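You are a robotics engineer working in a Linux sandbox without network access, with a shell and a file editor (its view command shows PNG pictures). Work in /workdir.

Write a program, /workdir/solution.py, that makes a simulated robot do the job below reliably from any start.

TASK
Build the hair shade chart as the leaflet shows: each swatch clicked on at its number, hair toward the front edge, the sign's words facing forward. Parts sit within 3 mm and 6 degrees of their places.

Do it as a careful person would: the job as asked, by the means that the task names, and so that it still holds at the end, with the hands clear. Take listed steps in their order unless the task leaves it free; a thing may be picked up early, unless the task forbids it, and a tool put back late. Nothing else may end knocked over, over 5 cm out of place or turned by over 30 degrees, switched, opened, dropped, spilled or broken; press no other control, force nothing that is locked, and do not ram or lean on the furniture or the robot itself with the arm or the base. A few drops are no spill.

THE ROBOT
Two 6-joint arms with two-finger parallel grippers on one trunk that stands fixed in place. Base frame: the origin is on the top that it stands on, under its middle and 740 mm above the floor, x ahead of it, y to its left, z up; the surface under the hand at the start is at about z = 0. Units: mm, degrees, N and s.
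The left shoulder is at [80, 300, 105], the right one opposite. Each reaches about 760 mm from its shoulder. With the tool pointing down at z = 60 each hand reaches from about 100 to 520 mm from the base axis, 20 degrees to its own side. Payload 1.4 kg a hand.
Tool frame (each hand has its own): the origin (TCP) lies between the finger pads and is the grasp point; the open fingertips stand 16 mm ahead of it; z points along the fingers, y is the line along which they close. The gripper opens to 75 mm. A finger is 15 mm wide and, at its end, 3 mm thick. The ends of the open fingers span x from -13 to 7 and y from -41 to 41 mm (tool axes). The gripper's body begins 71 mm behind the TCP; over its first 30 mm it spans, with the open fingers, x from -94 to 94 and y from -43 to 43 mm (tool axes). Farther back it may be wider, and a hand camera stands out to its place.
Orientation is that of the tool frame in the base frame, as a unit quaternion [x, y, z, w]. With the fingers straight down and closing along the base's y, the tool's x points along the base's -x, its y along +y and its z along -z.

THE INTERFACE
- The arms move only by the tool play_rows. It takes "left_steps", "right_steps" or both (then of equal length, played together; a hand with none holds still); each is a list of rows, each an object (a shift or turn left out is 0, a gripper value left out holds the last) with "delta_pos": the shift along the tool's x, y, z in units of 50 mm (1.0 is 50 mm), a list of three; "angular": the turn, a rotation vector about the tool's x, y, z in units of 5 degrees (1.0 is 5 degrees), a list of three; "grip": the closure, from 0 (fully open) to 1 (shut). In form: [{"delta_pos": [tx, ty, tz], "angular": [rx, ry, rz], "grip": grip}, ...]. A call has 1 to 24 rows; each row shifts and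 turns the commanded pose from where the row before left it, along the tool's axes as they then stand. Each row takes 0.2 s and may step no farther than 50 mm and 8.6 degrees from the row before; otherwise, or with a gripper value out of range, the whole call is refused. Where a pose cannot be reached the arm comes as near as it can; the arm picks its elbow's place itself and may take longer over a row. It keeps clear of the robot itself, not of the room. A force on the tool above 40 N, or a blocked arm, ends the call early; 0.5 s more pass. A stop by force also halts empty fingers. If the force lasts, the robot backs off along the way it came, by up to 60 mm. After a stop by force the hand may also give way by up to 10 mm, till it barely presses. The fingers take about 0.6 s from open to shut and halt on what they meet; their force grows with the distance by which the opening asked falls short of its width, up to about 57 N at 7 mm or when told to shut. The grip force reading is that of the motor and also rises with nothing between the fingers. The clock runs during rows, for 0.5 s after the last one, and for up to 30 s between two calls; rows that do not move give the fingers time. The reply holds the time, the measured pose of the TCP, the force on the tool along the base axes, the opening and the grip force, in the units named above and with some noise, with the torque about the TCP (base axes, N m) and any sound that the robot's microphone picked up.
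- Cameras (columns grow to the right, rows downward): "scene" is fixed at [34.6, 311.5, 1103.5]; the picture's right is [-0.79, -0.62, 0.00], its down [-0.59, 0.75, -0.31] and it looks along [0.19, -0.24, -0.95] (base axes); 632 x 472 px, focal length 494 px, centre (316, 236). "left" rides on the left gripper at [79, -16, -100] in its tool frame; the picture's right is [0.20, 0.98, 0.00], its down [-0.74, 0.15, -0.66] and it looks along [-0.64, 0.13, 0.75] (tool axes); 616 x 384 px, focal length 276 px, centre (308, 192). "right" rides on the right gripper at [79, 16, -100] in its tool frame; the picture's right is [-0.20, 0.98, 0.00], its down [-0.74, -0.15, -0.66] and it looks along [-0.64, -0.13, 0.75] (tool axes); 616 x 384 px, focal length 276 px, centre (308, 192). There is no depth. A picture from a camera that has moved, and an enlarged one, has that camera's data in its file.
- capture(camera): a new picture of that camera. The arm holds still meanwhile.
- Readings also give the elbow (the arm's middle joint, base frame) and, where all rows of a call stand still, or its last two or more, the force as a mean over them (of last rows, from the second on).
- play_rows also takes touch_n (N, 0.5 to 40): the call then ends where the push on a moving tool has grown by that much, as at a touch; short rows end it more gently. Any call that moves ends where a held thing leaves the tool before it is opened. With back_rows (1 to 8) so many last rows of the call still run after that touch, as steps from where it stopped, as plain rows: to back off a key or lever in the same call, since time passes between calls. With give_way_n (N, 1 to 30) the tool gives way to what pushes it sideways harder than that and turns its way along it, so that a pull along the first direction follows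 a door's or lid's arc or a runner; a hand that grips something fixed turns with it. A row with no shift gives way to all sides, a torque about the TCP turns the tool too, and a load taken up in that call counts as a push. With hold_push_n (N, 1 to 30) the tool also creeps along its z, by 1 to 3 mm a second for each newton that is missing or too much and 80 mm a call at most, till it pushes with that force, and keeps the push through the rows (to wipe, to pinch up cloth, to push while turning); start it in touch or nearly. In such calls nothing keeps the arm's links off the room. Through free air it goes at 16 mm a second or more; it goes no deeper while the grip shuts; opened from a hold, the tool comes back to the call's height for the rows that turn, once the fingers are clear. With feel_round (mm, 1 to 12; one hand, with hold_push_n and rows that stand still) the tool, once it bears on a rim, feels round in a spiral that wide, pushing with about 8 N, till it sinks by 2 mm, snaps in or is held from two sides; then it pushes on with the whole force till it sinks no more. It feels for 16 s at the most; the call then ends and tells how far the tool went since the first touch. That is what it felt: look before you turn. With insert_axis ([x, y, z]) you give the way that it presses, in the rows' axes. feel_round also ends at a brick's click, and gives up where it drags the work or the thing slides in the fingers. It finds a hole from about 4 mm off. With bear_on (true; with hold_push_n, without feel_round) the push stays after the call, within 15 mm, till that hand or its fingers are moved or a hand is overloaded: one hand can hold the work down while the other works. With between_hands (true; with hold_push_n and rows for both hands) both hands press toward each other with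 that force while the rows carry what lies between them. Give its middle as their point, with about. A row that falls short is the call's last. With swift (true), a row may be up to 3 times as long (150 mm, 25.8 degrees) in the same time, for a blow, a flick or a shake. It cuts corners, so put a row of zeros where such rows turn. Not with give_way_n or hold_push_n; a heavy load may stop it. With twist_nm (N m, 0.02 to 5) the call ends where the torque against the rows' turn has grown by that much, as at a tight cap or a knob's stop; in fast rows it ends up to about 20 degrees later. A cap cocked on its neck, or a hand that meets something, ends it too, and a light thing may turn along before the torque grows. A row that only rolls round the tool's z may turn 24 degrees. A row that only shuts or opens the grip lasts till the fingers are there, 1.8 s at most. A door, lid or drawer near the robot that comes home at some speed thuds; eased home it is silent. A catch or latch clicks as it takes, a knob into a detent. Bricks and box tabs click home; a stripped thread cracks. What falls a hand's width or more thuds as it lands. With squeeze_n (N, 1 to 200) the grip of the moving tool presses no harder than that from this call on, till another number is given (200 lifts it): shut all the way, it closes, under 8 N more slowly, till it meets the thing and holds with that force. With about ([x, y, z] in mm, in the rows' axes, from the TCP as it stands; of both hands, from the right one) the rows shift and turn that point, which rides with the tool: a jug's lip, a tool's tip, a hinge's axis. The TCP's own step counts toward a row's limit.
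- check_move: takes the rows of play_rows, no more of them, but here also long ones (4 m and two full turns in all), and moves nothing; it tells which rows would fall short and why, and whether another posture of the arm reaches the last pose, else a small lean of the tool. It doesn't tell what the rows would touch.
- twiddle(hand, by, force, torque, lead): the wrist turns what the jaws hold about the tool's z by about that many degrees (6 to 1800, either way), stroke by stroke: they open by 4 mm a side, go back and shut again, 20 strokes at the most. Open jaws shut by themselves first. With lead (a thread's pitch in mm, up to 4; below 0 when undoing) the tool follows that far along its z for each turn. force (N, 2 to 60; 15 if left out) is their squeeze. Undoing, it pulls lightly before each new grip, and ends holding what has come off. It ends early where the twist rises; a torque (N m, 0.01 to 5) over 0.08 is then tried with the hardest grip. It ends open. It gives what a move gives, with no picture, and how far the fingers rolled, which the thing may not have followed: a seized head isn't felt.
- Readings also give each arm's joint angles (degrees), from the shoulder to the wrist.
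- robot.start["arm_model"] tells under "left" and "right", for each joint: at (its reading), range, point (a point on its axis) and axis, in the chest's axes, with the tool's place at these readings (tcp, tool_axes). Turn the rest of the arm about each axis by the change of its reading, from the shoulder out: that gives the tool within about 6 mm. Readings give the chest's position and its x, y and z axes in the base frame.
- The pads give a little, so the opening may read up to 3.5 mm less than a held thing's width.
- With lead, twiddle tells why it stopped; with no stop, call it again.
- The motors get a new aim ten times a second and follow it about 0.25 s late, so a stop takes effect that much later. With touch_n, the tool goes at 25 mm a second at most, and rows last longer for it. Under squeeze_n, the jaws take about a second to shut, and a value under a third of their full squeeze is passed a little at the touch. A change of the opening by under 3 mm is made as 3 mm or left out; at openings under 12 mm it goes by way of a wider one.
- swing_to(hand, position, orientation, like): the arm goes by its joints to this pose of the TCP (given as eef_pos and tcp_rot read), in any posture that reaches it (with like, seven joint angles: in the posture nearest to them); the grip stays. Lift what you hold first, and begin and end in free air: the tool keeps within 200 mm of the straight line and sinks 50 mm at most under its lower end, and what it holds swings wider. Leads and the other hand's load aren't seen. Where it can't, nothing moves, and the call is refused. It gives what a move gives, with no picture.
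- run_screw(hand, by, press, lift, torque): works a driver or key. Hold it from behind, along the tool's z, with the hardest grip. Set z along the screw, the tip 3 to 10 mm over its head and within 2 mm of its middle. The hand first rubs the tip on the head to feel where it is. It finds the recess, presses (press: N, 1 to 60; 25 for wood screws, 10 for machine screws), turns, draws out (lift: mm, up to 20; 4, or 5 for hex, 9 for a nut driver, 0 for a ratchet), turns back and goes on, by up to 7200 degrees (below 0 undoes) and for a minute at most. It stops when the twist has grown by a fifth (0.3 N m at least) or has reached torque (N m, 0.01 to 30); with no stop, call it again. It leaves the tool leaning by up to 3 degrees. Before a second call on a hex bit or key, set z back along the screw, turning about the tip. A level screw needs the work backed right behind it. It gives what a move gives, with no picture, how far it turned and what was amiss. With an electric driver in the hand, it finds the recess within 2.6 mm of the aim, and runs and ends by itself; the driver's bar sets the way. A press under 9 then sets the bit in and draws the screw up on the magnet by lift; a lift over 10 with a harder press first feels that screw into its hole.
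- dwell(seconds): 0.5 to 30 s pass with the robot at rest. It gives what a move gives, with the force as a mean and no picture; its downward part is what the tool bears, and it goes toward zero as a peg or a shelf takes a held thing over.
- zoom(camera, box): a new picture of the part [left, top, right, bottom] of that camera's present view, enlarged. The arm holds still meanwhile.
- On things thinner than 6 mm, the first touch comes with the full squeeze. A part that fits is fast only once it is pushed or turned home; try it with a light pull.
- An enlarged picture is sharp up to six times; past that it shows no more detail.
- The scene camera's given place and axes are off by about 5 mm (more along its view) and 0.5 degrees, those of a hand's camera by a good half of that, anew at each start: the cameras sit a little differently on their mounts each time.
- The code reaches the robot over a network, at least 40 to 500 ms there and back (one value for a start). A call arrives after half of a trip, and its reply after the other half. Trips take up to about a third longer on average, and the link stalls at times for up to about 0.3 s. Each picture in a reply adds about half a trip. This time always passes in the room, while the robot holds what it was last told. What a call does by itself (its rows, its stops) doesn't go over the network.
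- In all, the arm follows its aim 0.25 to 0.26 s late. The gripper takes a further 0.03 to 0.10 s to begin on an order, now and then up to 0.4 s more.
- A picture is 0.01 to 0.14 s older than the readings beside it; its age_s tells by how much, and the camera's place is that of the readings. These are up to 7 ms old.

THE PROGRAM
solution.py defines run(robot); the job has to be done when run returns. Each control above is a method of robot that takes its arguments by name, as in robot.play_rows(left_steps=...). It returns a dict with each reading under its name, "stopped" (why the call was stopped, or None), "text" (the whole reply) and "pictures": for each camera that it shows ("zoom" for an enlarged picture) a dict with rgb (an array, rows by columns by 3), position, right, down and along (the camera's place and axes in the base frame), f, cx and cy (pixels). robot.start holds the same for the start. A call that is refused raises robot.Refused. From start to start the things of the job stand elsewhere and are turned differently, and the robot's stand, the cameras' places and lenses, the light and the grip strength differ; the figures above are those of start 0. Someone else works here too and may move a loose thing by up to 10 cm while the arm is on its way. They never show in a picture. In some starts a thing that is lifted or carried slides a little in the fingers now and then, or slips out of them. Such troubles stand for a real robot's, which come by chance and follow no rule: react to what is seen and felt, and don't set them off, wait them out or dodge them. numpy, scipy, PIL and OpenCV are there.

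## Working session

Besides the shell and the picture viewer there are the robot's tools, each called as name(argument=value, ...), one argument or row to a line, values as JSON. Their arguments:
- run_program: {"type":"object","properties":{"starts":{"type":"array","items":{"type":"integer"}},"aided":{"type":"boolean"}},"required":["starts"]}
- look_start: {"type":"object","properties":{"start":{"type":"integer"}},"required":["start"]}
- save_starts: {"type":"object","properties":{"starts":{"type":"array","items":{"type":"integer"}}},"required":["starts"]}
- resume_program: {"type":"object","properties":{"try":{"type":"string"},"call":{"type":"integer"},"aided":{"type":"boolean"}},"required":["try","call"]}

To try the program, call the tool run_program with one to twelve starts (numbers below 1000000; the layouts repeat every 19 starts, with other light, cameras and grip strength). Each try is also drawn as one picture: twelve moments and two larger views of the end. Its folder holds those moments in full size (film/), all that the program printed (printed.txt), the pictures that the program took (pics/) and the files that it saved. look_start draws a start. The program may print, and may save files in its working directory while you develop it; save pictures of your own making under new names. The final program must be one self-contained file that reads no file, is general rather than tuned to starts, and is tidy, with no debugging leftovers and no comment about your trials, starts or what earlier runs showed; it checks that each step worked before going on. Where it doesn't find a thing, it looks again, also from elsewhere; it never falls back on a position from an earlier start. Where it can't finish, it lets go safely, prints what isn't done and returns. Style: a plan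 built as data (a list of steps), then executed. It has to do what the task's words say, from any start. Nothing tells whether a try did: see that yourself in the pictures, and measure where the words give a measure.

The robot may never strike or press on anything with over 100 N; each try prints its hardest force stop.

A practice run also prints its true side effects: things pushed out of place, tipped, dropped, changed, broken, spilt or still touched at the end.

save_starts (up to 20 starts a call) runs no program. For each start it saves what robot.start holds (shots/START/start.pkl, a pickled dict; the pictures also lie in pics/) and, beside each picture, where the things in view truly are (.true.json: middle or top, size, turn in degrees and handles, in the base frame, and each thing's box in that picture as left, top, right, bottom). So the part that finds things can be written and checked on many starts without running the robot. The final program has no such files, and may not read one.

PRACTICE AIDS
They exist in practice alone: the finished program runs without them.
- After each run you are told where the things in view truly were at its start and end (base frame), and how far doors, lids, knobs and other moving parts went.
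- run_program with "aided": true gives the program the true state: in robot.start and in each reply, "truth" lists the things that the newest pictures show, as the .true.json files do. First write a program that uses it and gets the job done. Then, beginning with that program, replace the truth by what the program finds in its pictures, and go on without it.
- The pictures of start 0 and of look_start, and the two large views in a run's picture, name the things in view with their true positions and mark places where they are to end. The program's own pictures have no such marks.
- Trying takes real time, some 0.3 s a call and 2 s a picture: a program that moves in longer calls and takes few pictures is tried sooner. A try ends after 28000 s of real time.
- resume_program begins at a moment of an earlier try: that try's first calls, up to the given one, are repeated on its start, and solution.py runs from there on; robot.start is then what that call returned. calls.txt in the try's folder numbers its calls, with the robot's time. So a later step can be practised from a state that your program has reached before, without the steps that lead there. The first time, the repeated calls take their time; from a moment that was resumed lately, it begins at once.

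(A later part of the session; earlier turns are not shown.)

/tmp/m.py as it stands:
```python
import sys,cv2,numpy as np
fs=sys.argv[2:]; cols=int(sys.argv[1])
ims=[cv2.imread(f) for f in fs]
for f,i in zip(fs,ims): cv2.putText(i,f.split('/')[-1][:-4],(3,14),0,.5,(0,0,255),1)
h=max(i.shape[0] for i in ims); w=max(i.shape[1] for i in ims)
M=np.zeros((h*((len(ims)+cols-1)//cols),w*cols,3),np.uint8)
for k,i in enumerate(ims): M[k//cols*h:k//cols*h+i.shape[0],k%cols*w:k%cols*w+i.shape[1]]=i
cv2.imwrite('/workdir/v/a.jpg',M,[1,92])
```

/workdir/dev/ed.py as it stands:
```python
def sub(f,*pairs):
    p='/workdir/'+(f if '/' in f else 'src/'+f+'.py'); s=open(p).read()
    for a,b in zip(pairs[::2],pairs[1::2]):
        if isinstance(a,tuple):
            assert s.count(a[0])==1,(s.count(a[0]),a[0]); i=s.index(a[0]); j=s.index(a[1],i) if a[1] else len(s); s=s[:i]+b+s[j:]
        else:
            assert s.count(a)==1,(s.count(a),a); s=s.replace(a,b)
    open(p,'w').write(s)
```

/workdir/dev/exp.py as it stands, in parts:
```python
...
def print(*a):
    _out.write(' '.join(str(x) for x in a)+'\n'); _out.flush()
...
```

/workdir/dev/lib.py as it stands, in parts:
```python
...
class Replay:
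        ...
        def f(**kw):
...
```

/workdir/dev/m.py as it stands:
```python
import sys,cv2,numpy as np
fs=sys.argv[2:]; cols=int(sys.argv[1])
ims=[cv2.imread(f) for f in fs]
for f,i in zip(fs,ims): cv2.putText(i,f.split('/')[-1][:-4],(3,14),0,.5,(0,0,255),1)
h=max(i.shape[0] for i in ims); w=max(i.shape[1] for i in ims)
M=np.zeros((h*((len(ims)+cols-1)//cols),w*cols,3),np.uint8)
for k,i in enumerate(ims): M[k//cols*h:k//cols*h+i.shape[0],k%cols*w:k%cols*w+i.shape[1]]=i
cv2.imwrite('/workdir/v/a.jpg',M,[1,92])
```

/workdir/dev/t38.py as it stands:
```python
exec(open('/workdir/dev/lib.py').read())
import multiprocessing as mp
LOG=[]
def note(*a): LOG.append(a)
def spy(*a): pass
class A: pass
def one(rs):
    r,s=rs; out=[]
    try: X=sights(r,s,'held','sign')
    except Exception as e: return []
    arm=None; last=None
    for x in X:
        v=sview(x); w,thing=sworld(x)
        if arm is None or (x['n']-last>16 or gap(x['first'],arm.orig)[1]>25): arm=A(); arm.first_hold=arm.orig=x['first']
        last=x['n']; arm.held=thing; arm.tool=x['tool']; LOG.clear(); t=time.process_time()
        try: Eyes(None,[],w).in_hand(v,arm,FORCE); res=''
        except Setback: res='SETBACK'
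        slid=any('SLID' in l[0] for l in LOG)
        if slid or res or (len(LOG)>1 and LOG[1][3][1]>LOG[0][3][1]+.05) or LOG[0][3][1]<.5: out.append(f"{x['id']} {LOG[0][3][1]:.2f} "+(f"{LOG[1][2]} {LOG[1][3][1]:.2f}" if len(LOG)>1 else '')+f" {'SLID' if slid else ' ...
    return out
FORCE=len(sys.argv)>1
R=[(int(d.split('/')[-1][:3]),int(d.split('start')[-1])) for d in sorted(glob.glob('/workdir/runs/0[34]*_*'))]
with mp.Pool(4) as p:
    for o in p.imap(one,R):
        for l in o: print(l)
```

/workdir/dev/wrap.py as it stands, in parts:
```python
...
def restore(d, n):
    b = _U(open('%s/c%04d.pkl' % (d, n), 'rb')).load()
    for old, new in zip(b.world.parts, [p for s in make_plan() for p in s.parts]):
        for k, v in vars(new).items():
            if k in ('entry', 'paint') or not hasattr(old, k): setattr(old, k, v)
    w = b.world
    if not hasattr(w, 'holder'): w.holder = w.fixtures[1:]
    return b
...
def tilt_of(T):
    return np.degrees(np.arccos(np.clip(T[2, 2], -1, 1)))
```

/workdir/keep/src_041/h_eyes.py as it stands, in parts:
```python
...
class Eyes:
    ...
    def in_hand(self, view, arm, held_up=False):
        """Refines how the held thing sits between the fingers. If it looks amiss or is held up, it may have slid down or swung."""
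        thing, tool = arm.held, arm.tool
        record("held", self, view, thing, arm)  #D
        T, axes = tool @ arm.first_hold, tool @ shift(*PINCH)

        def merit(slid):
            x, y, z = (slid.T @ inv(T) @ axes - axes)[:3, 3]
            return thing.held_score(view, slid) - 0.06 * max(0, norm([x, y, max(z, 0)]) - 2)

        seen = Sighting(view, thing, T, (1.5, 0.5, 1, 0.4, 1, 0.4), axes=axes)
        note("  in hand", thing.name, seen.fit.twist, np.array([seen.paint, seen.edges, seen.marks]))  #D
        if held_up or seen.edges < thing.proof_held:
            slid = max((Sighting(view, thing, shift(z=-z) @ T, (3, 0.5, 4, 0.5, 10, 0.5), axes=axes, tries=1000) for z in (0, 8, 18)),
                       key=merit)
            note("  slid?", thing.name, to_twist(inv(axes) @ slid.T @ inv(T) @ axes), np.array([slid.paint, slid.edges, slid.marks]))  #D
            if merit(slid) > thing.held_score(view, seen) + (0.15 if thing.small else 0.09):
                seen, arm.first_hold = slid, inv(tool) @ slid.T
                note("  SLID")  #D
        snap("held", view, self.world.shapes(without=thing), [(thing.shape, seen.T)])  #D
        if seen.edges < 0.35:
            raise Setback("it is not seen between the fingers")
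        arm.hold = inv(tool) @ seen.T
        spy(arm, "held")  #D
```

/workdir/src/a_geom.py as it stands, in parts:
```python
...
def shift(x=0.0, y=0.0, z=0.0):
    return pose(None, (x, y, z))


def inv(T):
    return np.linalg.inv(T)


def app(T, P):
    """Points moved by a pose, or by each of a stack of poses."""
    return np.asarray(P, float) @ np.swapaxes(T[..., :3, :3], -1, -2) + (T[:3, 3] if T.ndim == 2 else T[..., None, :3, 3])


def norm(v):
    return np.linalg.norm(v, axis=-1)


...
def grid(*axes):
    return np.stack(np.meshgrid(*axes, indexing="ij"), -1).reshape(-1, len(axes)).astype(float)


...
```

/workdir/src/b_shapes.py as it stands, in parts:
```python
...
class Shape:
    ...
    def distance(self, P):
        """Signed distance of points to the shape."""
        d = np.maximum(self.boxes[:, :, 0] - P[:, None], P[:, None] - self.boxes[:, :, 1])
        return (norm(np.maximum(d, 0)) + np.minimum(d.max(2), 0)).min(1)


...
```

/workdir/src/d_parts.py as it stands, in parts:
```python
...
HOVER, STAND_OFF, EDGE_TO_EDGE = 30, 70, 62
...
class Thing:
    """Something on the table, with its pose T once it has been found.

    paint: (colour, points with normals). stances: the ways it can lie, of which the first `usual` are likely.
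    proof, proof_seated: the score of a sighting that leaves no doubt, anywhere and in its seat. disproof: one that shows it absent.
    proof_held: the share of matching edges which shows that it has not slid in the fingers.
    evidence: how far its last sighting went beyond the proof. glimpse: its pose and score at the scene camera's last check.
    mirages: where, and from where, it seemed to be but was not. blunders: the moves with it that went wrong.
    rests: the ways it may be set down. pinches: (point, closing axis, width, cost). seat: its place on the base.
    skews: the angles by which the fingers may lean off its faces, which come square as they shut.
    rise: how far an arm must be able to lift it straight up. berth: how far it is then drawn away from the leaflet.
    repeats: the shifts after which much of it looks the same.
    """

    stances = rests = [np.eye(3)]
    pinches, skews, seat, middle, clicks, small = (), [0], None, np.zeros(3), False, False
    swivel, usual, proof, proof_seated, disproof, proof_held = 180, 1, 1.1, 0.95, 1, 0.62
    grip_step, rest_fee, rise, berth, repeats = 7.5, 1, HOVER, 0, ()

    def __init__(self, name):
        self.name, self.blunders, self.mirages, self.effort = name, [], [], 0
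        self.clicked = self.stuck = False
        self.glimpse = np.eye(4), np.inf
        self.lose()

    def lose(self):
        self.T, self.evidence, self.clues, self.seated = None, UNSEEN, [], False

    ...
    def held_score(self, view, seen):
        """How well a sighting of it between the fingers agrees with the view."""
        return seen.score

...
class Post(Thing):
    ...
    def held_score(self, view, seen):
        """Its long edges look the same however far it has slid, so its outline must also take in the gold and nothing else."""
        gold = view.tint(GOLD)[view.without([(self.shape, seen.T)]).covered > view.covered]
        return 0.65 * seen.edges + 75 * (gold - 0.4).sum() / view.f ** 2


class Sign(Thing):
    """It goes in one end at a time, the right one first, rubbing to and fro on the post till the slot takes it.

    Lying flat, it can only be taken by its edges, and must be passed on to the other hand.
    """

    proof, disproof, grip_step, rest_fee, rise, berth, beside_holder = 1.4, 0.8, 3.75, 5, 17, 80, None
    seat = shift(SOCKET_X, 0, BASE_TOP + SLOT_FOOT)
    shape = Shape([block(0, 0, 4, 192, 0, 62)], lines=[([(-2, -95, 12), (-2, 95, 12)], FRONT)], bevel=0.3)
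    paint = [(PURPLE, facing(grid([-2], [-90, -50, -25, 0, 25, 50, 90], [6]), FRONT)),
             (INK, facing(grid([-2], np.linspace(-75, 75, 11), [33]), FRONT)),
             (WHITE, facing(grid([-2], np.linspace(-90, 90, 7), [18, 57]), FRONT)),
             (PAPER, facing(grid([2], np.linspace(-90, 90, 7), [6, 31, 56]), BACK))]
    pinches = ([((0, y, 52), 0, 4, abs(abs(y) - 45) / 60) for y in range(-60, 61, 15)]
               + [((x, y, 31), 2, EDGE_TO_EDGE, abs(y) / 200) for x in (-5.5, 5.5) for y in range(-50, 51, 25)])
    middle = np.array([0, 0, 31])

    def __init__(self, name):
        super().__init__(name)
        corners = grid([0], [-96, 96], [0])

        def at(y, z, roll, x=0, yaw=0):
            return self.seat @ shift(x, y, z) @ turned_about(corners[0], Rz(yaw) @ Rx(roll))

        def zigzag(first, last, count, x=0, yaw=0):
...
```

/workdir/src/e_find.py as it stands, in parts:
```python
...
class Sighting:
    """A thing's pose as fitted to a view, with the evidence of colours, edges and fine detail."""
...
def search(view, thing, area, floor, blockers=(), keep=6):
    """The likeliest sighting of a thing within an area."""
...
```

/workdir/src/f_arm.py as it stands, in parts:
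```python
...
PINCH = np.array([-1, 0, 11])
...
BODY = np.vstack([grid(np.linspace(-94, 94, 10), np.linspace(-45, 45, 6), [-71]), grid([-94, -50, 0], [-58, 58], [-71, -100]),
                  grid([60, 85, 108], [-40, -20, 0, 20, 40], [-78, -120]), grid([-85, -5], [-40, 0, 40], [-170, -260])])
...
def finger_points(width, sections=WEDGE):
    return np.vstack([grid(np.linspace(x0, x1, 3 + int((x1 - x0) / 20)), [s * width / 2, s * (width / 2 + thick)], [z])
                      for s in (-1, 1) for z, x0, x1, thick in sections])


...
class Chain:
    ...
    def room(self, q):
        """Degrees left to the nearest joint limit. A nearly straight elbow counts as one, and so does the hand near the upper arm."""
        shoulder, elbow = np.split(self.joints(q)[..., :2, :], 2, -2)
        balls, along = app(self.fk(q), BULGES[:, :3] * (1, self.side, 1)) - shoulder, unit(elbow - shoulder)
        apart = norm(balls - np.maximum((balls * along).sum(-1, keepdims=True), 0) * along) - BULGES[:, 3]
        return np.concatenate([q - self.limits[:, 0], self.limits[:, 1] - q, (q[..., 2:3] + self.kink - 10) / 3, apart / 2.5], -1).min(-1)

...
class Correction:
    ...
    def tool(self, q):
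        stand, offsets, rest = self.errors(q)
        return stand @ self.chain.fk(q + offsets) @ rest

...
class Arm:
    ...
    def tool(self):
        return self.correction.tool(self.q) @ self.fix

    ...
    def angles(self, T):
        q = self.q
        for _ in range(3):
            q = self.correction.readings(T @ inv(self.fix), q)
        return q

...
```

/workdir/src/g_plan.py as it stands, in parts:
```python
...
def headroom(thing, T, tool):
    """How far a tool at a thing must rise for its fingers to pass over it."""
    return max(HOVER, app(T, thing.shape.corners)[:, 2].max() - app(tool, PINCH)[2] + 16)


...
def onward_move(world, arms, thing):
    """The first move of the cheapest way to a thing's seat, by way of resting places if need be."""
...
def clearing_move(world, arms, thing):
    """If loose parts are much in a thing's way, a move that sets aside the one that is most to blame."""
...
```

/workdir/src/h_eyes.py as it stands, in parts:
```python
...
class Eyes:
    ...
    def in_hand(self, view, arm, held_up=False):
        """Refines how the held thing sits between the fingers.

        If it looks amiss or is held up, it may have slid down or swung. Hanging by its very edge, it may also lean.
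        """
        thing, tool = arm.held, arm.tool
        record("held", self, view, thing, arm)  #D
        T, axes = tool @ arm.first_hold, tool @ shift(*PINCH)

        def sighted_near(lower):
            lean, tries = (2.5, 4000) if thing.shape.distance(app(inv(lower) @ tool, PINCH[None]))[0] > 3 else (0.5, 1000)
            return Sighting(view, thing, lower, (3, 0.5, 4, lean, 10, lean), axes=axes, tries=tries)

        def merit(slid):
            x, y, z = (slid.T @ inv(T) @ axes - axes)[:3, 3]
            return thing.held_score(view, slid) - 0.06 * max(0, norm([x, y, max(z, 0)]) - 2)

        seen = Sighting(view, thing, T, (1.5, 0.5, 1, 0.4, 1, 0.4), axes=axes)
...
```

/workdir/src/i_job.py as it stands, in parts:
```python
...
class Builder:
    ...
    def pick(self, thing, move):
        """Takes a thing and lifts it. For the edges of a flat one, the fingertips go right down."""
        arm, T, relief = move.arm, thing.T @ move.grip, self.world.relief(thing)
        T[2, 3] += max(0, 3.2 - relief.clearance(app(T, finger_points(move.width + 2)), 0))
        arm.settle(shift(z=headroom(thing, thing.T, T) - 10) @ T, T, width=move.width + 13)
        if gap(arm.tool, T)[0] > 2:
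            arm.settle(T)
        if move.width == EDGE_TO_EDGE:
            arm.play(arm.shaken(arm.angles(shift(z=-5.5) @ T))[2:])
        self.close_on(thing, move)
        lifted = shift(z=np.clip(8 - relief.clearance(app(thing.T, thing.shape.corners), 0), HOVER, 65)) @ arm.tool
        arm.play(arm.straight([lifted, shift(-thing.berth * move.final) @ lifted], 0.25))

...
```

```bash
cat /tmp/bash_jobs.1000/59061e288563/stdout
```

```text
(31, 137, 162) swatch 4.0 0.79 [ 0.65  0.08 -2.74 -0.01 -1.48  0.07] 0.87 
(31, 142, 226) swatch 5.6 0.79 [ 1.    0.05 -2.94  0.07  1.11 -0.02] 0.85 
(31, 142, 367) swatch T3 0.63 [-1.07  0.1  -0.37 -0.02  4.92  0.1 ] 0.70 
(31, 151, 204) swatch 7.0 0.72 [ 1.46  0.15 -1.77 -0.    4.97  0.11] 0.79 
(31, 151, 314) swatch 8.3 0.75 [ 1.72 -0.   -1.92  0.02  4.84 -0.  ] 0.82 
(31, 440044, 378) swatch V2 0.77 [ 1.06  0.15 -2.95  0.02  3.4   0.04] 0.84 
(32, 154, 306) swatch V2 0.82 [ 0.49  0.34 -1.28 -0.03 -1.27  0.27] 0.86 
(32, 157, 205) left post 0.67 [ 3.55 -0.57 22.16  0.68  0.53  0.21] 0.92 
(32, 160, 345) swatch B1 0.60 [ 0.55 -0.35  0.39  0.04  4.51  0.09] 0.66 
(32, 160, 423) left post 0.66 [ 2.91 -0.27 11.27 -0.35 -0.5  -0.12] 0.67 
(32, 160, 425) left post 0.80 [ 2.64 -0.2  11.74 -0.39 -0.25 -0.08] 0.75 
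(32, 160, 440) left post 0.79 [ 2.51 -0.23 11.58 -0.17 -0.39 -0.19] 0.76 
(33, 448335, 389) swatch 8.3 0.77 [ 0.78  0.08 -2.67  0.02  4.76  0.03] 0.83 
(33, 777518, 226) swatch 5.6 0.86 [ 1.18 -0.07 -2.43  0.03  0.09 -0.04] 0.90 
(33, 777518, 287) swatch 8.3 0.76 [-0.    0.04 -3.06 -0.01  2.19 -0.05] 0.84 
(33, 777518, 335) swatch V2 0.87 [-0.95 -0.04 -2.11  0.02  3.26 -0.05] 0.94 
(33, 777518, 353) swatch B1 0.83 [ 1.11  0.12 -2.41 -0.02  1.6   0.11] 0.91 
(33, 861643, 458) swatch B1 0.85 [ 1.48  0.27 -1.62 -0.02  3.85  0.2 ] 0.91 
(33, 923204, 140) swatch 4.0 0.73 [ 0.34 -0.15 -1.62  0.05  3.81  0.02] 0.83 
(33, 923204, 222) swatch 5.6 0.78 [ 0.96  0.25 -1.73 -0.06  3.71  0.2 ] 0.83 
(33, 923204, 345) swatch B1 0.68 [ 1.1  -0.78 -2.04  0.16  4.3   0.02] 0.80 
(34, 375417, 114) swatch 1.0 0.75 [ 0.07 -0.07 -0.73 -0.01  2.75  0.08] 0.83 
(34, 885291, 350) swatch 9.5 0.81 [ 0.88 -0.19 -1.86  0.02  4.08 -0.13] 0.88 
(34, 885291, 352) swatch 9.5 0.79 [ 0.9  -0.22 -1.81 -0.05  4.24 -0.05] 0.85 
(34, 925553, 305) swatch 9.5 0.85 [ 2.03  0.11 -2.09  0.02  4.2   0.02] 0.92 
(34, 925553, 353) swatch V2 0.85 [ 1.13  0.25 -1.48 -0.01  3.64  0.17] 0.86 
(34, 925553, 474) right post 0.51 [ 9.5   0.72 15.12  0.69 -1.6  -0.15] 0.60 
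(34, 925553, 519) right post 0.23 [-3.87 -0.21  3.62  0.1  -6.15  0.04] 0.83 
(34, 926039, 179) swatch 10.0 0.79 [ 1.32 -0.   -2.17 -0.01  1.72  0.02] 0.81 
(34, 926039, 429) left post 0.49 [ 2.66 -0.42 -1.75 -0.44  7.43 -0.53] 0.63 
(35, 241451, 271) swatch 8.3 0.84 [-1.28  0.16  1.13 -0.03 -8.69  0.04] 0.88 
(35, 30016, 348) swatch 9.5 0.78 [-0.34 -0.09 -2.64 -0.01  4.25 -0.1 ] 0.89 
(35, 30016, 351) swatch 9.5 0.76 [-0.6  -0.04 -2.4  -0.01  3.91 -0.08] 0.85 
(35, 30016, 404) swatch V2 0.82 [ 0.37  0.3  -1.56 -0.04  3.65  0.21] 0.86 
(35, 943297, 106) swatch 1.0 0.76 [-1.63 -0.33  1.9  -0.01 -4.46 -0.15] 0.90 
(35, 995931, 272) swatch 8.3 0.77 [ 1.67  0.16 -2.41 -0.   -0.11  0.1 ] 0.83 
(35, 995931, 276) swatch 8.3 0.79 [ 1.96  0.21 -2.25 -0.    1.8   0.13] 0.85 
(36, 19503, 352) swatch V2 0.78 [ 0.04 -0.03 -3.11  0.06  2.18 -0.05] 0.84 
(36, 19503, 368) swatch B1 0.76 [-1.99  0.37 -1.94 -0.08 -0.01  0.29] 0.84 
(36, 19503, 383) swatch T3 0.62 [-1.29 -0.1   0.34  0.01  4.25  0.1 ] 0.69 
(36, 373220, 357) swatch B1 0.84 [ 0.34  0.03 -2.12  0.01 -1.71 -0.01] 0.88 
(36, 44956, 244) swatch 6.4 0.82 [ 1.33  0.24 -1.76 -0.    4.05  0.16] 0.89 
(37, 327367, 180) swatch 10.0 0.74 [ 1.19  0.07 -2.19  0.06  1.53 -0.02] 0.76 
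(37, 327367, 253) swatch 8.3 0.75 [ 1.64  0.16 -2.04 -0.03  1.07  0.14] 0.83 
(37, 644739, 370) swatch V2 0.83 [-0.04  0.2  -2.22 -0.01 -1.2   0.15] 0.89 
(37, 799723, 124) swatch 1.0 0.77 [ 1.48  0.14 -1.06 -0.03 -4.98  0.07] 0.87 
(37, 799723, 140) swatch 4.0 0.76 [ 0.36 -0.07 -1.62  0.01  3.66  0.08] 0.85 
(37, 799723, 225) swatch 5.6 0.86 [ 1.24  0.15 -2.03 -0.04  3.08  0.15] 0.91 
(37, 799723, 328) swatch V2 0.80 [ 0.59  0.02 -2.52 -0.02  3.19  0.03] 0.86 
(37, 928536, 139) swatch 4.0 0.66 [-2.31  0.52  0.49  0.1   3.57  0.3 ] 0.85 
(37, 928536, 148) swatch 4.0 0.66 [-2.18  0.53  0.25  0.12  5.42  0.3 ] 0.79 
(37, 928536, 156) swatch 4.0 0.61 [-2.17  0.47  0.11  0.1   4.95  0.26] 0.84 
(37, 928536, 207) swatch 7.0 0.75 [ 1.34  0.18 -1.69 -0.01  3.22  0.1 ] 0.81 
(40, 107500, 133) swatch 1.0 0.84 [ 1.05 -0.04 -2.62  0.06  0.18 -0.1 ] 0.91 
(40, 450861, 269) swatch 8.3 0.78 [ 1.2   0.44 -2.   -0.02  3.47  0.26] 0.83 
(40, 458841, 244) swatch 6.4 0.79 [ 0.4   0.33 -2.38 -0.01 -0.23  0.22] 0.84 
(40, 513238, 144) swatch 1.0 0.84 [ 0.66 -0.21 -2.47 -0.03  1.65 -0.08] 0.88 
(40, 70448, 361) swatch V2 0.84 [ 0.98  0.14 -2.05 -0.03  3.65  0.12] 0.89 
(40, 70448, 377) swatch B1 0.85 [ 0.79  0.36 -1.47  0.02  4.33  0.22] 0.90 
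(40, 760482, 256) swatch 5.6 0.73 [ 0.05 -0.06 -2.57  0.06  2.11 -0.05] 0.82 
(40, 760482, 260) swatch 5.6 0.72 [-0.26 -0.03 -2.27  0.05  1.98 -0.02] 0.84 
(41, 121059, 521) sign 0.50 [ 0.4  -0.62  1.78 -0.13  6.73  0.14] 0.85 
(41, 513238, 445) left post 0.27 [ 0.77 -1.12  2.29 -0.07  7.23 -0.23] 0.64 
(41, 732762, 225) swatch 6.4 0.80 [-0.41 -0.32  1.7   0.09 -2.79 -0.18] 0.83 
(41, 770077, 567) sign 0.28 [ 9.76  0.84  7.55 -0.3  17.52  0.52] 0.57 
(41, 770077, 591) sign 0.34 [ 4.97  0.57  3.24  0.54 -9.5   0.94] 0.41 SETBACK

(31, 137, 162) swatch 4.0 0.79 [ 0.65  0.08 -2.74 -0.01 -1.48  0.07] 0.87 
(31, 142, 226) swatch 5.6 0.79 [ 1.    0.05 -2.94  0.07  1.11 -0.02] 0.85 
(31, 142, 367) swatch T3 0.63 [-1.07  0.1  -0.37 -0.02  4.92  0.1 ] 0.70 
(31, 151, 204) swatch 7.0 0.72 [ 1.46  0.15 -1.77 -0.    4.97  0.11] 0.79 
(31, 151, 314) swatch 8.3 0.75 [ 1.72 -0.   -1.92  0.02  4.84 -0.  ] 0.82 
(31, 440044, 378) swatch V2 0.77 [ 1.06  0.15 -2.95  0.02  3.4   0.04] 0.84 
(32, 154, 306) swatch V2 0.82 [ 0.49  0.34 -1.28 -0.03 -1.27  0.27] 0.86 
(32, 157, 205) left post 0.67 [ 3.55 -0.57 22.16  0.68  0.53  0.21] 0.92 
(32, 160, 345) swatch B1 0.60 [ 0.55 -0.35  0.39  0.04  4.51  0.09] 0.66 
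(32, 160, 423) left post 0.66 [ 2.91 -0.27 11.27 -0.35 -0.5  -0.12] 0.67 
(32, 160, 425) left post 0.80 [ 2.64 -0.2  11.74 -0.39 -0.25 -0.08] 0.75 
(32, 160, 440) left post 0.79 [ 2.51 -0.23 11.58 -0.17 -0.39 -0.19] 0.76 
(33, 448335, 389) swatch 8.3 0.77 [ 0.78  0.08 -2.67  0.02  4.76  0.03] 0.83 
(33, 777518, 226) swatch 5.6 0.86 [ 1.18 -0.07 -2.43  0.03  0.09 -0.04] 0.90 
(33, 777518, 287) swatch 8.3 0.76 [-0.    0.04 -3.06 -0.01  2.19 -0.05] 0.84 
(33, 777518, 335) swatch V2 0.87 [-0.95 -0.04 -2.11  0.02  3.26 -0.05] 0.94 
(33, 777518, 353) swatch B1 0.83 [ 1.11  0.12 -2.41 -0.02  1.6   0.11] 0.91 
(33, 861643, 458) swatch B1 0.85 [ 1.48  0.27 -1.62 -0.02  3.85  0.2 ] 0.91 
(33, 923204, 140) swatch 4.0 0.73 [ 0.34 -0.15 -1.62  0.05  3.81  0.02] 0.83 
(33, 923204, 222) swatch 5.6 0.78 [ 0.96  0.25 -1.73 -0.06  3.71  0.2 ] 0.83 
(33, 923204, 345) swatch B1 0.68 [ 1.1  -0.78 -2.04  0.16  4.3   0.02] 0.80 
(34, 375417, 114) swatch 1.0 0.75 [ 0.07 -0.07 -0.73 -0.01  2.75  0.08] 0.83 
(34, 885291, 350) swatch 9.5 0.81 [ 0.88 -0.19 -1.86  0.02  4.08 -0.13] 0.88 
(34, 885291, 352) swatch 9.5 0.79 [ 0.9  -0.22 -1.81 -0.05  4.24 -0.05] 0.85 
(34, 925553, 305) swatch 9.5 0.85 [ 2.03  0.11 -2.09  0.02  4.2   0.02] 0.92 
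(34, 925553, 353) swatch V2 0.85 [ 1.13  0.25 -1.48 -0.01  3.64  0.17] 0.86 
(34, 925553, 474) right post 0.51 [ 9.5   0.72 15.12  0.69 -1.6  -0.15] 0.60 
(34, 925553, 519) right post 0.23 [-3.87 -0.21  3.62  0.1  -6.15  0.04] 0.83 
(34, 926039, 179) swatch 10.0 0.79 [ 1.32 -0.   -2.17 -0.01  1.72  0.02] 0.81 
(34, 926039, 429) left post 0.49 [ 2.48 -0.32 -1.44 -1.11  7.24 -1.24] 0.65 
(35, 241451, 271) swatch 8.3 0.84 [-1.28  0.16  1.13 -0.03 -8.69  0.04] 0.88 
(35, 30016, 348) swatch 9.5 0.78 [-0.34 -0.09 -2.64 -0.01  4.25 -0.1 ] 0.89 
(35, 30016, 351) swatch 9.5 0.76 [-0.6  -0.04 -2.4  -0.01  3.91 -0.08] 0.85 
(35, 30016, 404) swatch V2 0.82 [ 0.37  0.3  -1.56 -0.04  3.65  0.21] 0.86 
(35, 943297, 106) swatch 1.0 0.76 [-1.63 -0.33  1.9  -0.01 -4.46 -0.15] 0.90 
(35, 995931, 272) swatch 8.3 0.77 [ 1.67  0.16 -2.41 -0.   -0.11  0.1 ] 0.83 
(35, 995931, 276) swatch 8.3 0.79 [ 1.96  0.21 -2.25 -0.    1.8   0.13] 0.85 
(36, 19503, 352) swatch V2 0.78 [ 0.04 -0.03 -3.11  0.06  2.18 -0.05] 0.84 
(36, 19503, 368) swatch B1 0.76 [-1.99  0.37 -1.94 -0.08 -0.01  0.29] 0.84 
(36, 19503, 383) swatch T3 0.62 [-1.29 -0.1   0.34  0.01  4.25  0.1 ] 0.69 
(36, 373220, 357) swatch B1 0.84 [ 0.34  0.03 -2.12  0.01 -1.71 -0.01] 0.88 
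(36, 44956, 244) swatch 6.4 0.82 [ 1.33  0.24 -1.76 -0.    4.05  0.16] 0.89 
(37, 327367, 180) swatch 10.0 0.74 [ 1.19  0.07 -2.19  0.06  1.53 -0.02] 0.76 
(37, 327367, 253) swatch 8.3 0.75 [ 1.64  0.16 -2.04 -0.03  1.07  0.14] 0.83 
(37, 327367, 518) sign 0.73 [-0.52 -0.71 -1.61 -7.36  0.38  0.63] 0.89 
(37, 644739, 370) swatch V2 0.83 [-0.04  0.2  -2.22 -0.01 -1.2   0.15] 0.89 
(37, 799723, 124) swatch 1.0 0.77 [ 1.48  0.14 -1.06 -0.03 -4.98  0.07] 0.87 
(37, 799723, 140) swatch 4.0 0.76 [ 0.36 -0.07 -1.62  0.01  3.66  0.08] 0.85 
(37, 799723, 225) swatch 5.6 0.86 [ 1.24  0.15 -2.03 -0.04  3.08  0.15] 0.91 
(37, 799723, 328) swatch V2 0.80 [ 0.59  0.02 -2.52 -0.02  3.19  0.03] 0.86 
(37, 928536, 139) swatch 4.0 0.66 [-2.31  0.52  0.49  0.1   3.57  0.3 ] 0.85 
(37, 928536, 148) swatch 4.0 0.66 [-2.18  0.53  0.25  0.12  5.42  0.3 ] 0.79 
(37, 928536, 156) swatch 4.0 0.61 [-2.17  0.47  0.11  0.1   4.95  0.26] 0.84 
(37, 928536, 207) swatch 7.0 0.75 [ 1.34  0.18 -1.69 -0.01  3.22  0.1 ] 0.81 
(40, 107500, 133) swatch 1.0 0.84 [ 1.05 -0.04 -2.62  0.06  0.18 -0.1 ] 0.91 
(40, 450861, 269) swatch 8.3 0.78 [ 1.2   0.44 -2.   -0.02  3.47  0.26] 0.83 
(40, 458841, 244) swatch 6.4 0.79 [ 0.4   0.33 -2.38 -0.01 -0.23  0.22] 0.84 
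(40, 513238, 144) swatch 1.0 0.84 [ 0.66 -0.21 -2.47 -0.03  1.65 -0.08] 0.88 
(40, 70448, 361) swatch V2 0.84 [ 0.98  0.14 -2.05 -0.03  3.65  0.12] 0.89 
(40, 70448, 377) swatch B1 0.85 [ 0.79  0.36 -1.47  0.02  4.33  0.22] 0.90 
(40, 760482, 256) swatch 5.6 0.73 [ 0.05 -0.06 -2.57  0.06  2.11 -0.05] 0.82 
(40, 760482, 260) swatch 5.6 0.72 [-0.26 -0.03 -2.27  0.05  1.98 -0.02] 0.84 
(41, 121059, 521) sign 0.50 [ 0.4  -0.62  1.78 -0.13  6.73  0.14] 0.85 
(41, 513238, 445) left post 0.27 [ 0.77 -1.12  2.29 -0.07  7.23 -0.23] 0.64 
(41, 732762, 225) swatch 6.4 0.80 [-0.41 -0.32  1.7   0.09 -2.79 -0.18] 0.83 
(41, 770077, 555) sign 0.42 [10.37 -1.87 15.25  3.88 -0.94 -5.14] 0.78 
(41, 770077, 557) sign 0.41 [10.82 -1.94 13.18  2.68 -2.81 -3.97] 0.60 
(41, 770077, 567) sign 0.28 [15.48 -0.59 11.33 -1.98  8.22 -1.92] 0.71 
(41, 770077, 591) sign 0.34 [17.94  0.4   2.89  3.41  2.88  1.67] 0.58 
(37, 327367, 518) 0.73 [-0.52 -0.71 -1.61 -7.36  0.38  0.63] 0.89 SLID  0.5s
(37, 928536, 557) 0.73 [ 0.6  -0.34 -0.56 -0.29  3.38 -0.04] 0.79   0.3s
(37, 928536, 559) 0.54 [ 1.5  -0.23 -0.61 -0.07  4.59 -0.09] 0.62   0.3s
(41, 121059, 521) 0.50 [ 0.4  -0.62  1.78 -0.13  6.73  0.14] 0.85 SLID  0.4s
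(41, 770077, 555) 0.42 [10.37 -1.87 15.25  3.88 -0.94 -5.14] 0.78 SLID  0.3s
(41, 770077, 567) 0.24 [-1.   -0.29  0.14 -4.32  6.27  1.21] 0.49 SLID  0.4s
(41, 770077, 580) 0.30 [ 6.08  0.57  2.49  3.49 11.99  3.52] 0.32 SLID SETBACK 0.5s
(41, 770077, 591) 0.33 [17.41  1.5   8.21  1.41  3.77  4.25] 0.54 SLID  0.3s
```

```bash
cd /workdir && cp keep/src_041/h_eyes.py src/ && cat > /tmp/e.py <<'E'
exec(open('/workdir/dev/ed.py').read())
sub('h_eyes','''            slid = max((Sighting(view, thing, shift(z=-z) @ T, (3, 0.5, 4, 0.5, 10, 0.5), axes=axes, tries=1000) for z in (0, 8, 18)),
                       key=merit)
''','''            slid = max((Sighting(view, thing, shift(z=-z) @ T, (3, 0.5, 4, lean, 10, lean), axes=axes, tries=int(2000 * lean))
                        for z, lean in thing.slides), key=merit)
''','''            return thing.held_score(view, slid) - 0.06 * max(0, norm([x, y, max(z, 0)]) - 2)
''','''            lean = np.degrees(norm(np.sort(np.abs(tool[:3, 1] @ slid.T[:3, :3]))[:2]))
            firm = thing.shape.distance(app(inv(slid.T) @ tool, PINCH[None]))[0] < 2
            return thing.held_score(view, slid) - 0.06 * (max(0, norm([x, y, max(z, 0)]) - 2) + firm * max(0, lean - 2))
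''','''        """Refines how the held thing sits between the fingers. If it looks amiss or is held up, it may have slid down or swung."""
''','''        """Refines how the held thing sits between the fingers.

        If it looks amiss or is held up, it may have slid down or swung. Hanging by its very edge, it may also lean.
        """
''')
sub('d_parts','''    repeats: the shifts after which much of it looks the same.
''','''    repeats: the shifts after which much of it looks the same. slides: how far it may sink and lean in the fingers.
''','''grip_step, rest_fee, rise, berth, repeats = 7.5, 1, HOVER, 0, ()
''','''grip_step, rest_fee, rise, berth, repeats = 7.5, 1, HOVER, 0, ()
    slides = [(0, 0.5), (8, 0.5), (18, 0.5)]
''',
'''    middle = np.array([0, 0, 31])
''','''    middle, slides = np.array([0, 0, 31]), Thing.slides + [(z, 2.5) for z in range(-4, 21, 4)]
''')
E
python /tmp/e.py; python dev/t38.py force
cat > dev/t40.py <<'E'
exec(open('/workdir/dev/lib.py').read())
def note(*a): pass
import re
for d in sorted(glob.glob('/workdir/runs/0[4]*_*')+glob.glob('/workdir/runs/037*_*')):
    t=open(d+'/out.txt').read(); m=re.search(r'(\d+) \d+ == CHECKPOINT sign',t)
    b=restore(d,int(m.group(1))); b=b[0] if isinstance(b,tuple) else b
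    s=b.world.parts[-1]; mv=onward_move(b.world,b.arms,s); a=mv.arm; T=s.T@mv.grip
    out=[]
    for dx,dz in ((0,30),(0,45),(0,55),(-10,50),(-25,50),(-80,30),(-80,50)):
        q=a.angles(shift(dx,0,dz)@T); qc=np.clip(q,*(a.chain.limits+(.5,-.5)).T); P=a.correction.tool(qc)@inv(mv.grip)
        out.append('%.0f(%.0f,%.0f)'%(a.chain.room(q),*(app(P,grid([0],[-70,70],[0]))[:,2]-s.T[2,3])))
    print(d[14:].ljust(18),*out)
E
python dev/t40.py
```

```text
(37, 644739, 517) 0.71 [-2.14 -0.21 -0.61  0.56 -3.89 -0.49] 0.77   0.9s
(37, 928536, 557) 0.73 [ 0.6  -0.34 -0.56 -0.29  3.38 -0.04] 0.79   1.1s
(37, 928536, 559) 0.54 [ 1.28 -0.19 -0.9  -0.11  4.19 -0.14] 0.63   1.1s
(41, 121059, 521) 0.50 [ 0.35 -0.54  0.98 -0.19  6.85  0.24] 0.85 SLID  1.4s
(41, 770077, 555) 0.42 [10.82 -1.29 12.24  4.01 -1.91 -5.34] 0.79 SLID  0.9s
(41, 770077, 567) 0.26 [22.42  0.12 17.64 -1.77  8.19 -1.03] 0.62 SLID  0.9s
(41, 770077, 580) 0.39 [  9.62   0.03   5.68   1.93 -12.75   0.05] 0.77 SLID  0.9s
037_start238730    4(30,30) 0(45,45) -2(54,53) 0(50,50) 2(50,50) 9(30,30) 5(50,50)
037_start327367    -0(30,29) -4(43,40) -6(53,48) -3(48,46) -1(49,48) 9(30,30) 5(50,50)
037_start354469    4(30,30) 0(45,45) -2(55,54) 1(50,50) 2(50,50) 10(30,30) 6(50,50)
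037_start644739    2(30,30) -1(45,44) -4(55,53) -1(50,49) 1(50,50) 10(30,30) 5(50,50)
037_start799723    5(30,30) 2(45,45) -1(55,54) 2(50,50) 3(50,50) 9(30,30) 7(50,50)
037_start928536    0(30,30) -3(44,42) -6(54,51) -3(49,47) -1(49,49) 8(30,30) 4(50,50)
040_start107500    6(30,30) 2(45,45) -0(55,55) 2(50,50) 4(50,50) 13(30,30) 8(50,50)
040_start450861    5(30,30) 2(45,45) -1(55,54) 2(50,50) 3(50,50) 11(30,30) 7(50,50)
040_start458841    7(30,30) 4(45,45) 1(55,55) 4(50,50) 5(50,50) 13(30,30) 8(50,50)
040_start513238    5(30,30) 1(45,45) -1(55,54) 2(50,50) 3(50,50) 11(30,30) 7(50,50)
040_start70448     5(30,30) 1(45,45) -1(54,53) 1(50,50) 3(50,50) 12(30,30) 8(50,50)
040_start760482    2(30,30) -2(44,43) -4(54,52) -1(49,48) 0(50,50) 7(30,30) 4(50,50)
041_start121059    6(30,30) 2(45,45) -0(55,54) 2(50,50) 4(50,50) 12(30,30) 7(50,50)
041_start263354    3(30,30) -0(45,44) -3(54,53) -0(50,49) 1(50,50) 9(30,30) 5(50,50)
041_start513238    5(30,30) 1(45,45) -1(54,54) 1(50,50) 3(50,50) 11(30,30) 6(50,50)
041_start638572    11(30,30) 8(45,45) 5(55,55) 8(50,50) 9(50,50) 14(30,30) 12(50,50)
041_start732762    3(30,30) -1(45,44) -3(55,53) -1(50,49) 1(50,50) 10(30,30) 5(50,50)
041_start770077    2(30,30) -2(44,43) -4(54,52) -2(49,48) 0(50,50) 7(30,30) 4(50,50)
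```

```bash
cd /workdir && cat > /tmp/e.py <<'E'
exec(open('/workdir/dev/ed.py').read())
sub('i_job','''0), HOVER, 65)) @ arm.tool''','''0), thing.lift, 65)) @ arm.tool''')
sub('d_parts','''    rise: how far an arm must be able to lift it straight up. berth: how far it is then drawn away from the leaflet.
''','''    lift: how far it is lifted. rise: how much of that must be straight up. berth: how far it is then drawn away from the leaflet.
''','''grip_step, rest_fee, rise, berth, repeats = 7.5, 1, HOVER, 0, ()''','''grip_step, rest_fee, lift, rise, berth, repeats = 7.5, 1, HOVER, HOVER, 0, ()''',
'''rest_fee, rise, berth, beside_holder = 1.4, 0.8, 3.75, 5, 17, 80, None''','''rest_fee, lift, rise, berth, beside_holder = 1.4, 0.8, 3.75, 5, 50, 17, 80, None''')
E
python /tmp/e.py
cat > dev/t41.py <<'E'
exec(open('/workdir/dev/lib.py').read())
def note(*a): pass
import re, multiprocessing as mp
def one(d):
    out=[]
    t=open(d+'/out.txt').read()
    for m in re.finditer(r'(\d+) \d+ == CHECKPOINT (swatch \S+)',t):
        b=restore(d,int(m.group(1))); b=b[0] if isinstance(b,tuple) else b
        w=b.world; s=[p for p in w.parts if p.name==m.group(2)][0]
        tall=[p for p in w.parts if isinstance(p,(Post,Sign)) and p.T is not None and s.T is not None and p.shape.distance(app(inv(p.T),s.T[None,:3,3]))[0]<75 and tilt_of(p.T)<20]
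        if not any(isinstance(p,Post) for p in tall): continue
        mv=clearing_move(w,b.arms,s) or onward_move(w,b.arms,s)
        if mv is None or mv.thing is not s: continue
        T=s.T@mv.grip; H=shift(z=headroom(s,s.T,T))@T
        D=[min(p.shape.distance(app(inv(p.T)@X,np.vstack([finger_points(wd),BODY]))).min() for p in tall) for X,wd in ((H,45),(H,35),(T,35),(T,22))]
        if min(D)<8: out.append(f'{d[14:]} {m.group(1)} {s.name} {np.array(D)} {mv.cost:.2f}')
    return out
seen={}
for d in sorted(glob.glob('/workdir/runs/04*_*')+glob.glob('/workdir/runs/03[4567]*_*')): seen[int(d.split('start')[1])%19]=d
print(sorted(seen))
with mp.Pool(2) as p:
    for o in p.imap(one,seen.values()):
        for l in o: print(l)
E
python dev/t41.py
```

```text
[0, 1, 2, 3, 4, 5, 6, 7, 8, 9, 10, 11, 12, 13, 14, 15, 16, 17, 18]
```

```bash
cd /workdir && sed -n 148,160p runs/041_start121059/out.txt | cut -c1-200; sed -i 's/if min(D)<8/if min(D)<14/' dev/t41.py; python dev/t41.py; python dev/m.py 2 runs/041_start121059/s010[5-9]_lying.jpg runs/041_start513238/s012[0-4]_lying.jpg
```

```text
101 219   confirm left post [ 0.21 -0.14 -0. -0. 0. 0.68] [0.91 0.8 0.35]
101 219   confirm right post [ 0.08 0.04 -0. -0. 0. -0.21] [0.95 0.87 0. ]
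101 219   confirm sign [ 0.01 -0.02 0. -0. -0. -0. ] [0.68 0.8 1.4 ]
103 234 == CHECKPOINT swatch 1.0 real 354 cpu 63 rss 537
103 234  move right 1.83 False  [143.19 60.29 0. ] -40 0 grip [-0.26 0. -0.97] [-1. 0. 9.5]
104 236    ROUTE None 3 [71.61 56.69 41.76 30.16 30.16 30.16 37.28 30.16 30.16 30.16 30.16 30.16 30.16] [ 312.3 -479.2 167.6 321.49 -291.07 54.26]
106 239   look right False [ 3.67 -1.15 2.21 0.76 0.91 -0.09] sigma [3.32 3.15 2.39 0.67 0.66 0.59] 0.81 1098
106 239   lying swatch 1.0 [ 0.21 -0. -0.14 -0.38 -0.36 -0.96] [0.75 0.88 0.58]
107 243    settle [-0.06 -0. -0.5 -0.14 0.2 0.06] [ 0.08 -0.17 0.28 -0.3 0.13 0.02] [0. 0. 0. 0. 0. 0.]
108 244   width 18.9
111 251   look right False [ 4.62 -0.28 -2.52 -0.03 0.76 -0.05] sigma [3.18 3.23 2.42 0.63 0.66 0.58] 0.66 328
111 251   in hand swatch 1.0 [-1.05 -0.15 -0.55 0.03 -0.37 -0.07] [0.18 0.88 0.19]
114 256 == CHECKPOINT swatch 1.0 real 383 cpu 66 rss 537
[0, 1, 2, 3, 4, 5, 6, 7, 8, 9, 10, 11, 12, 13, 14, 15, 16, 17, 18]
037_start928536 102 swatch 1.0 [11.42 14.03 13.48 16.1 ] 1.97
037_start928536 131 swatch 4.0 [15.55 18.54  8.12 13.71] 0.64
041_start513238 118 swatch 1.0 [12.9  16.27 12.96 17.35] 1.76
036_start19503 258 swatch 6.4 [10.55 14.76  9.   14.47] 1.71
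036_start44956 111 swatch 1.0 [26.8  23.18 15.11 10.63] 1.78
041_start638572 342 swatch B1 [17.42 21.91 10.56 16.56] 0.16
037_start644739 113 swatch 1.0 [15.44 19.58 10.81 17.17] 0.60
037_start644739 378 swatch B1 [27.65 29.04 13.99 13.99] 0.30
```

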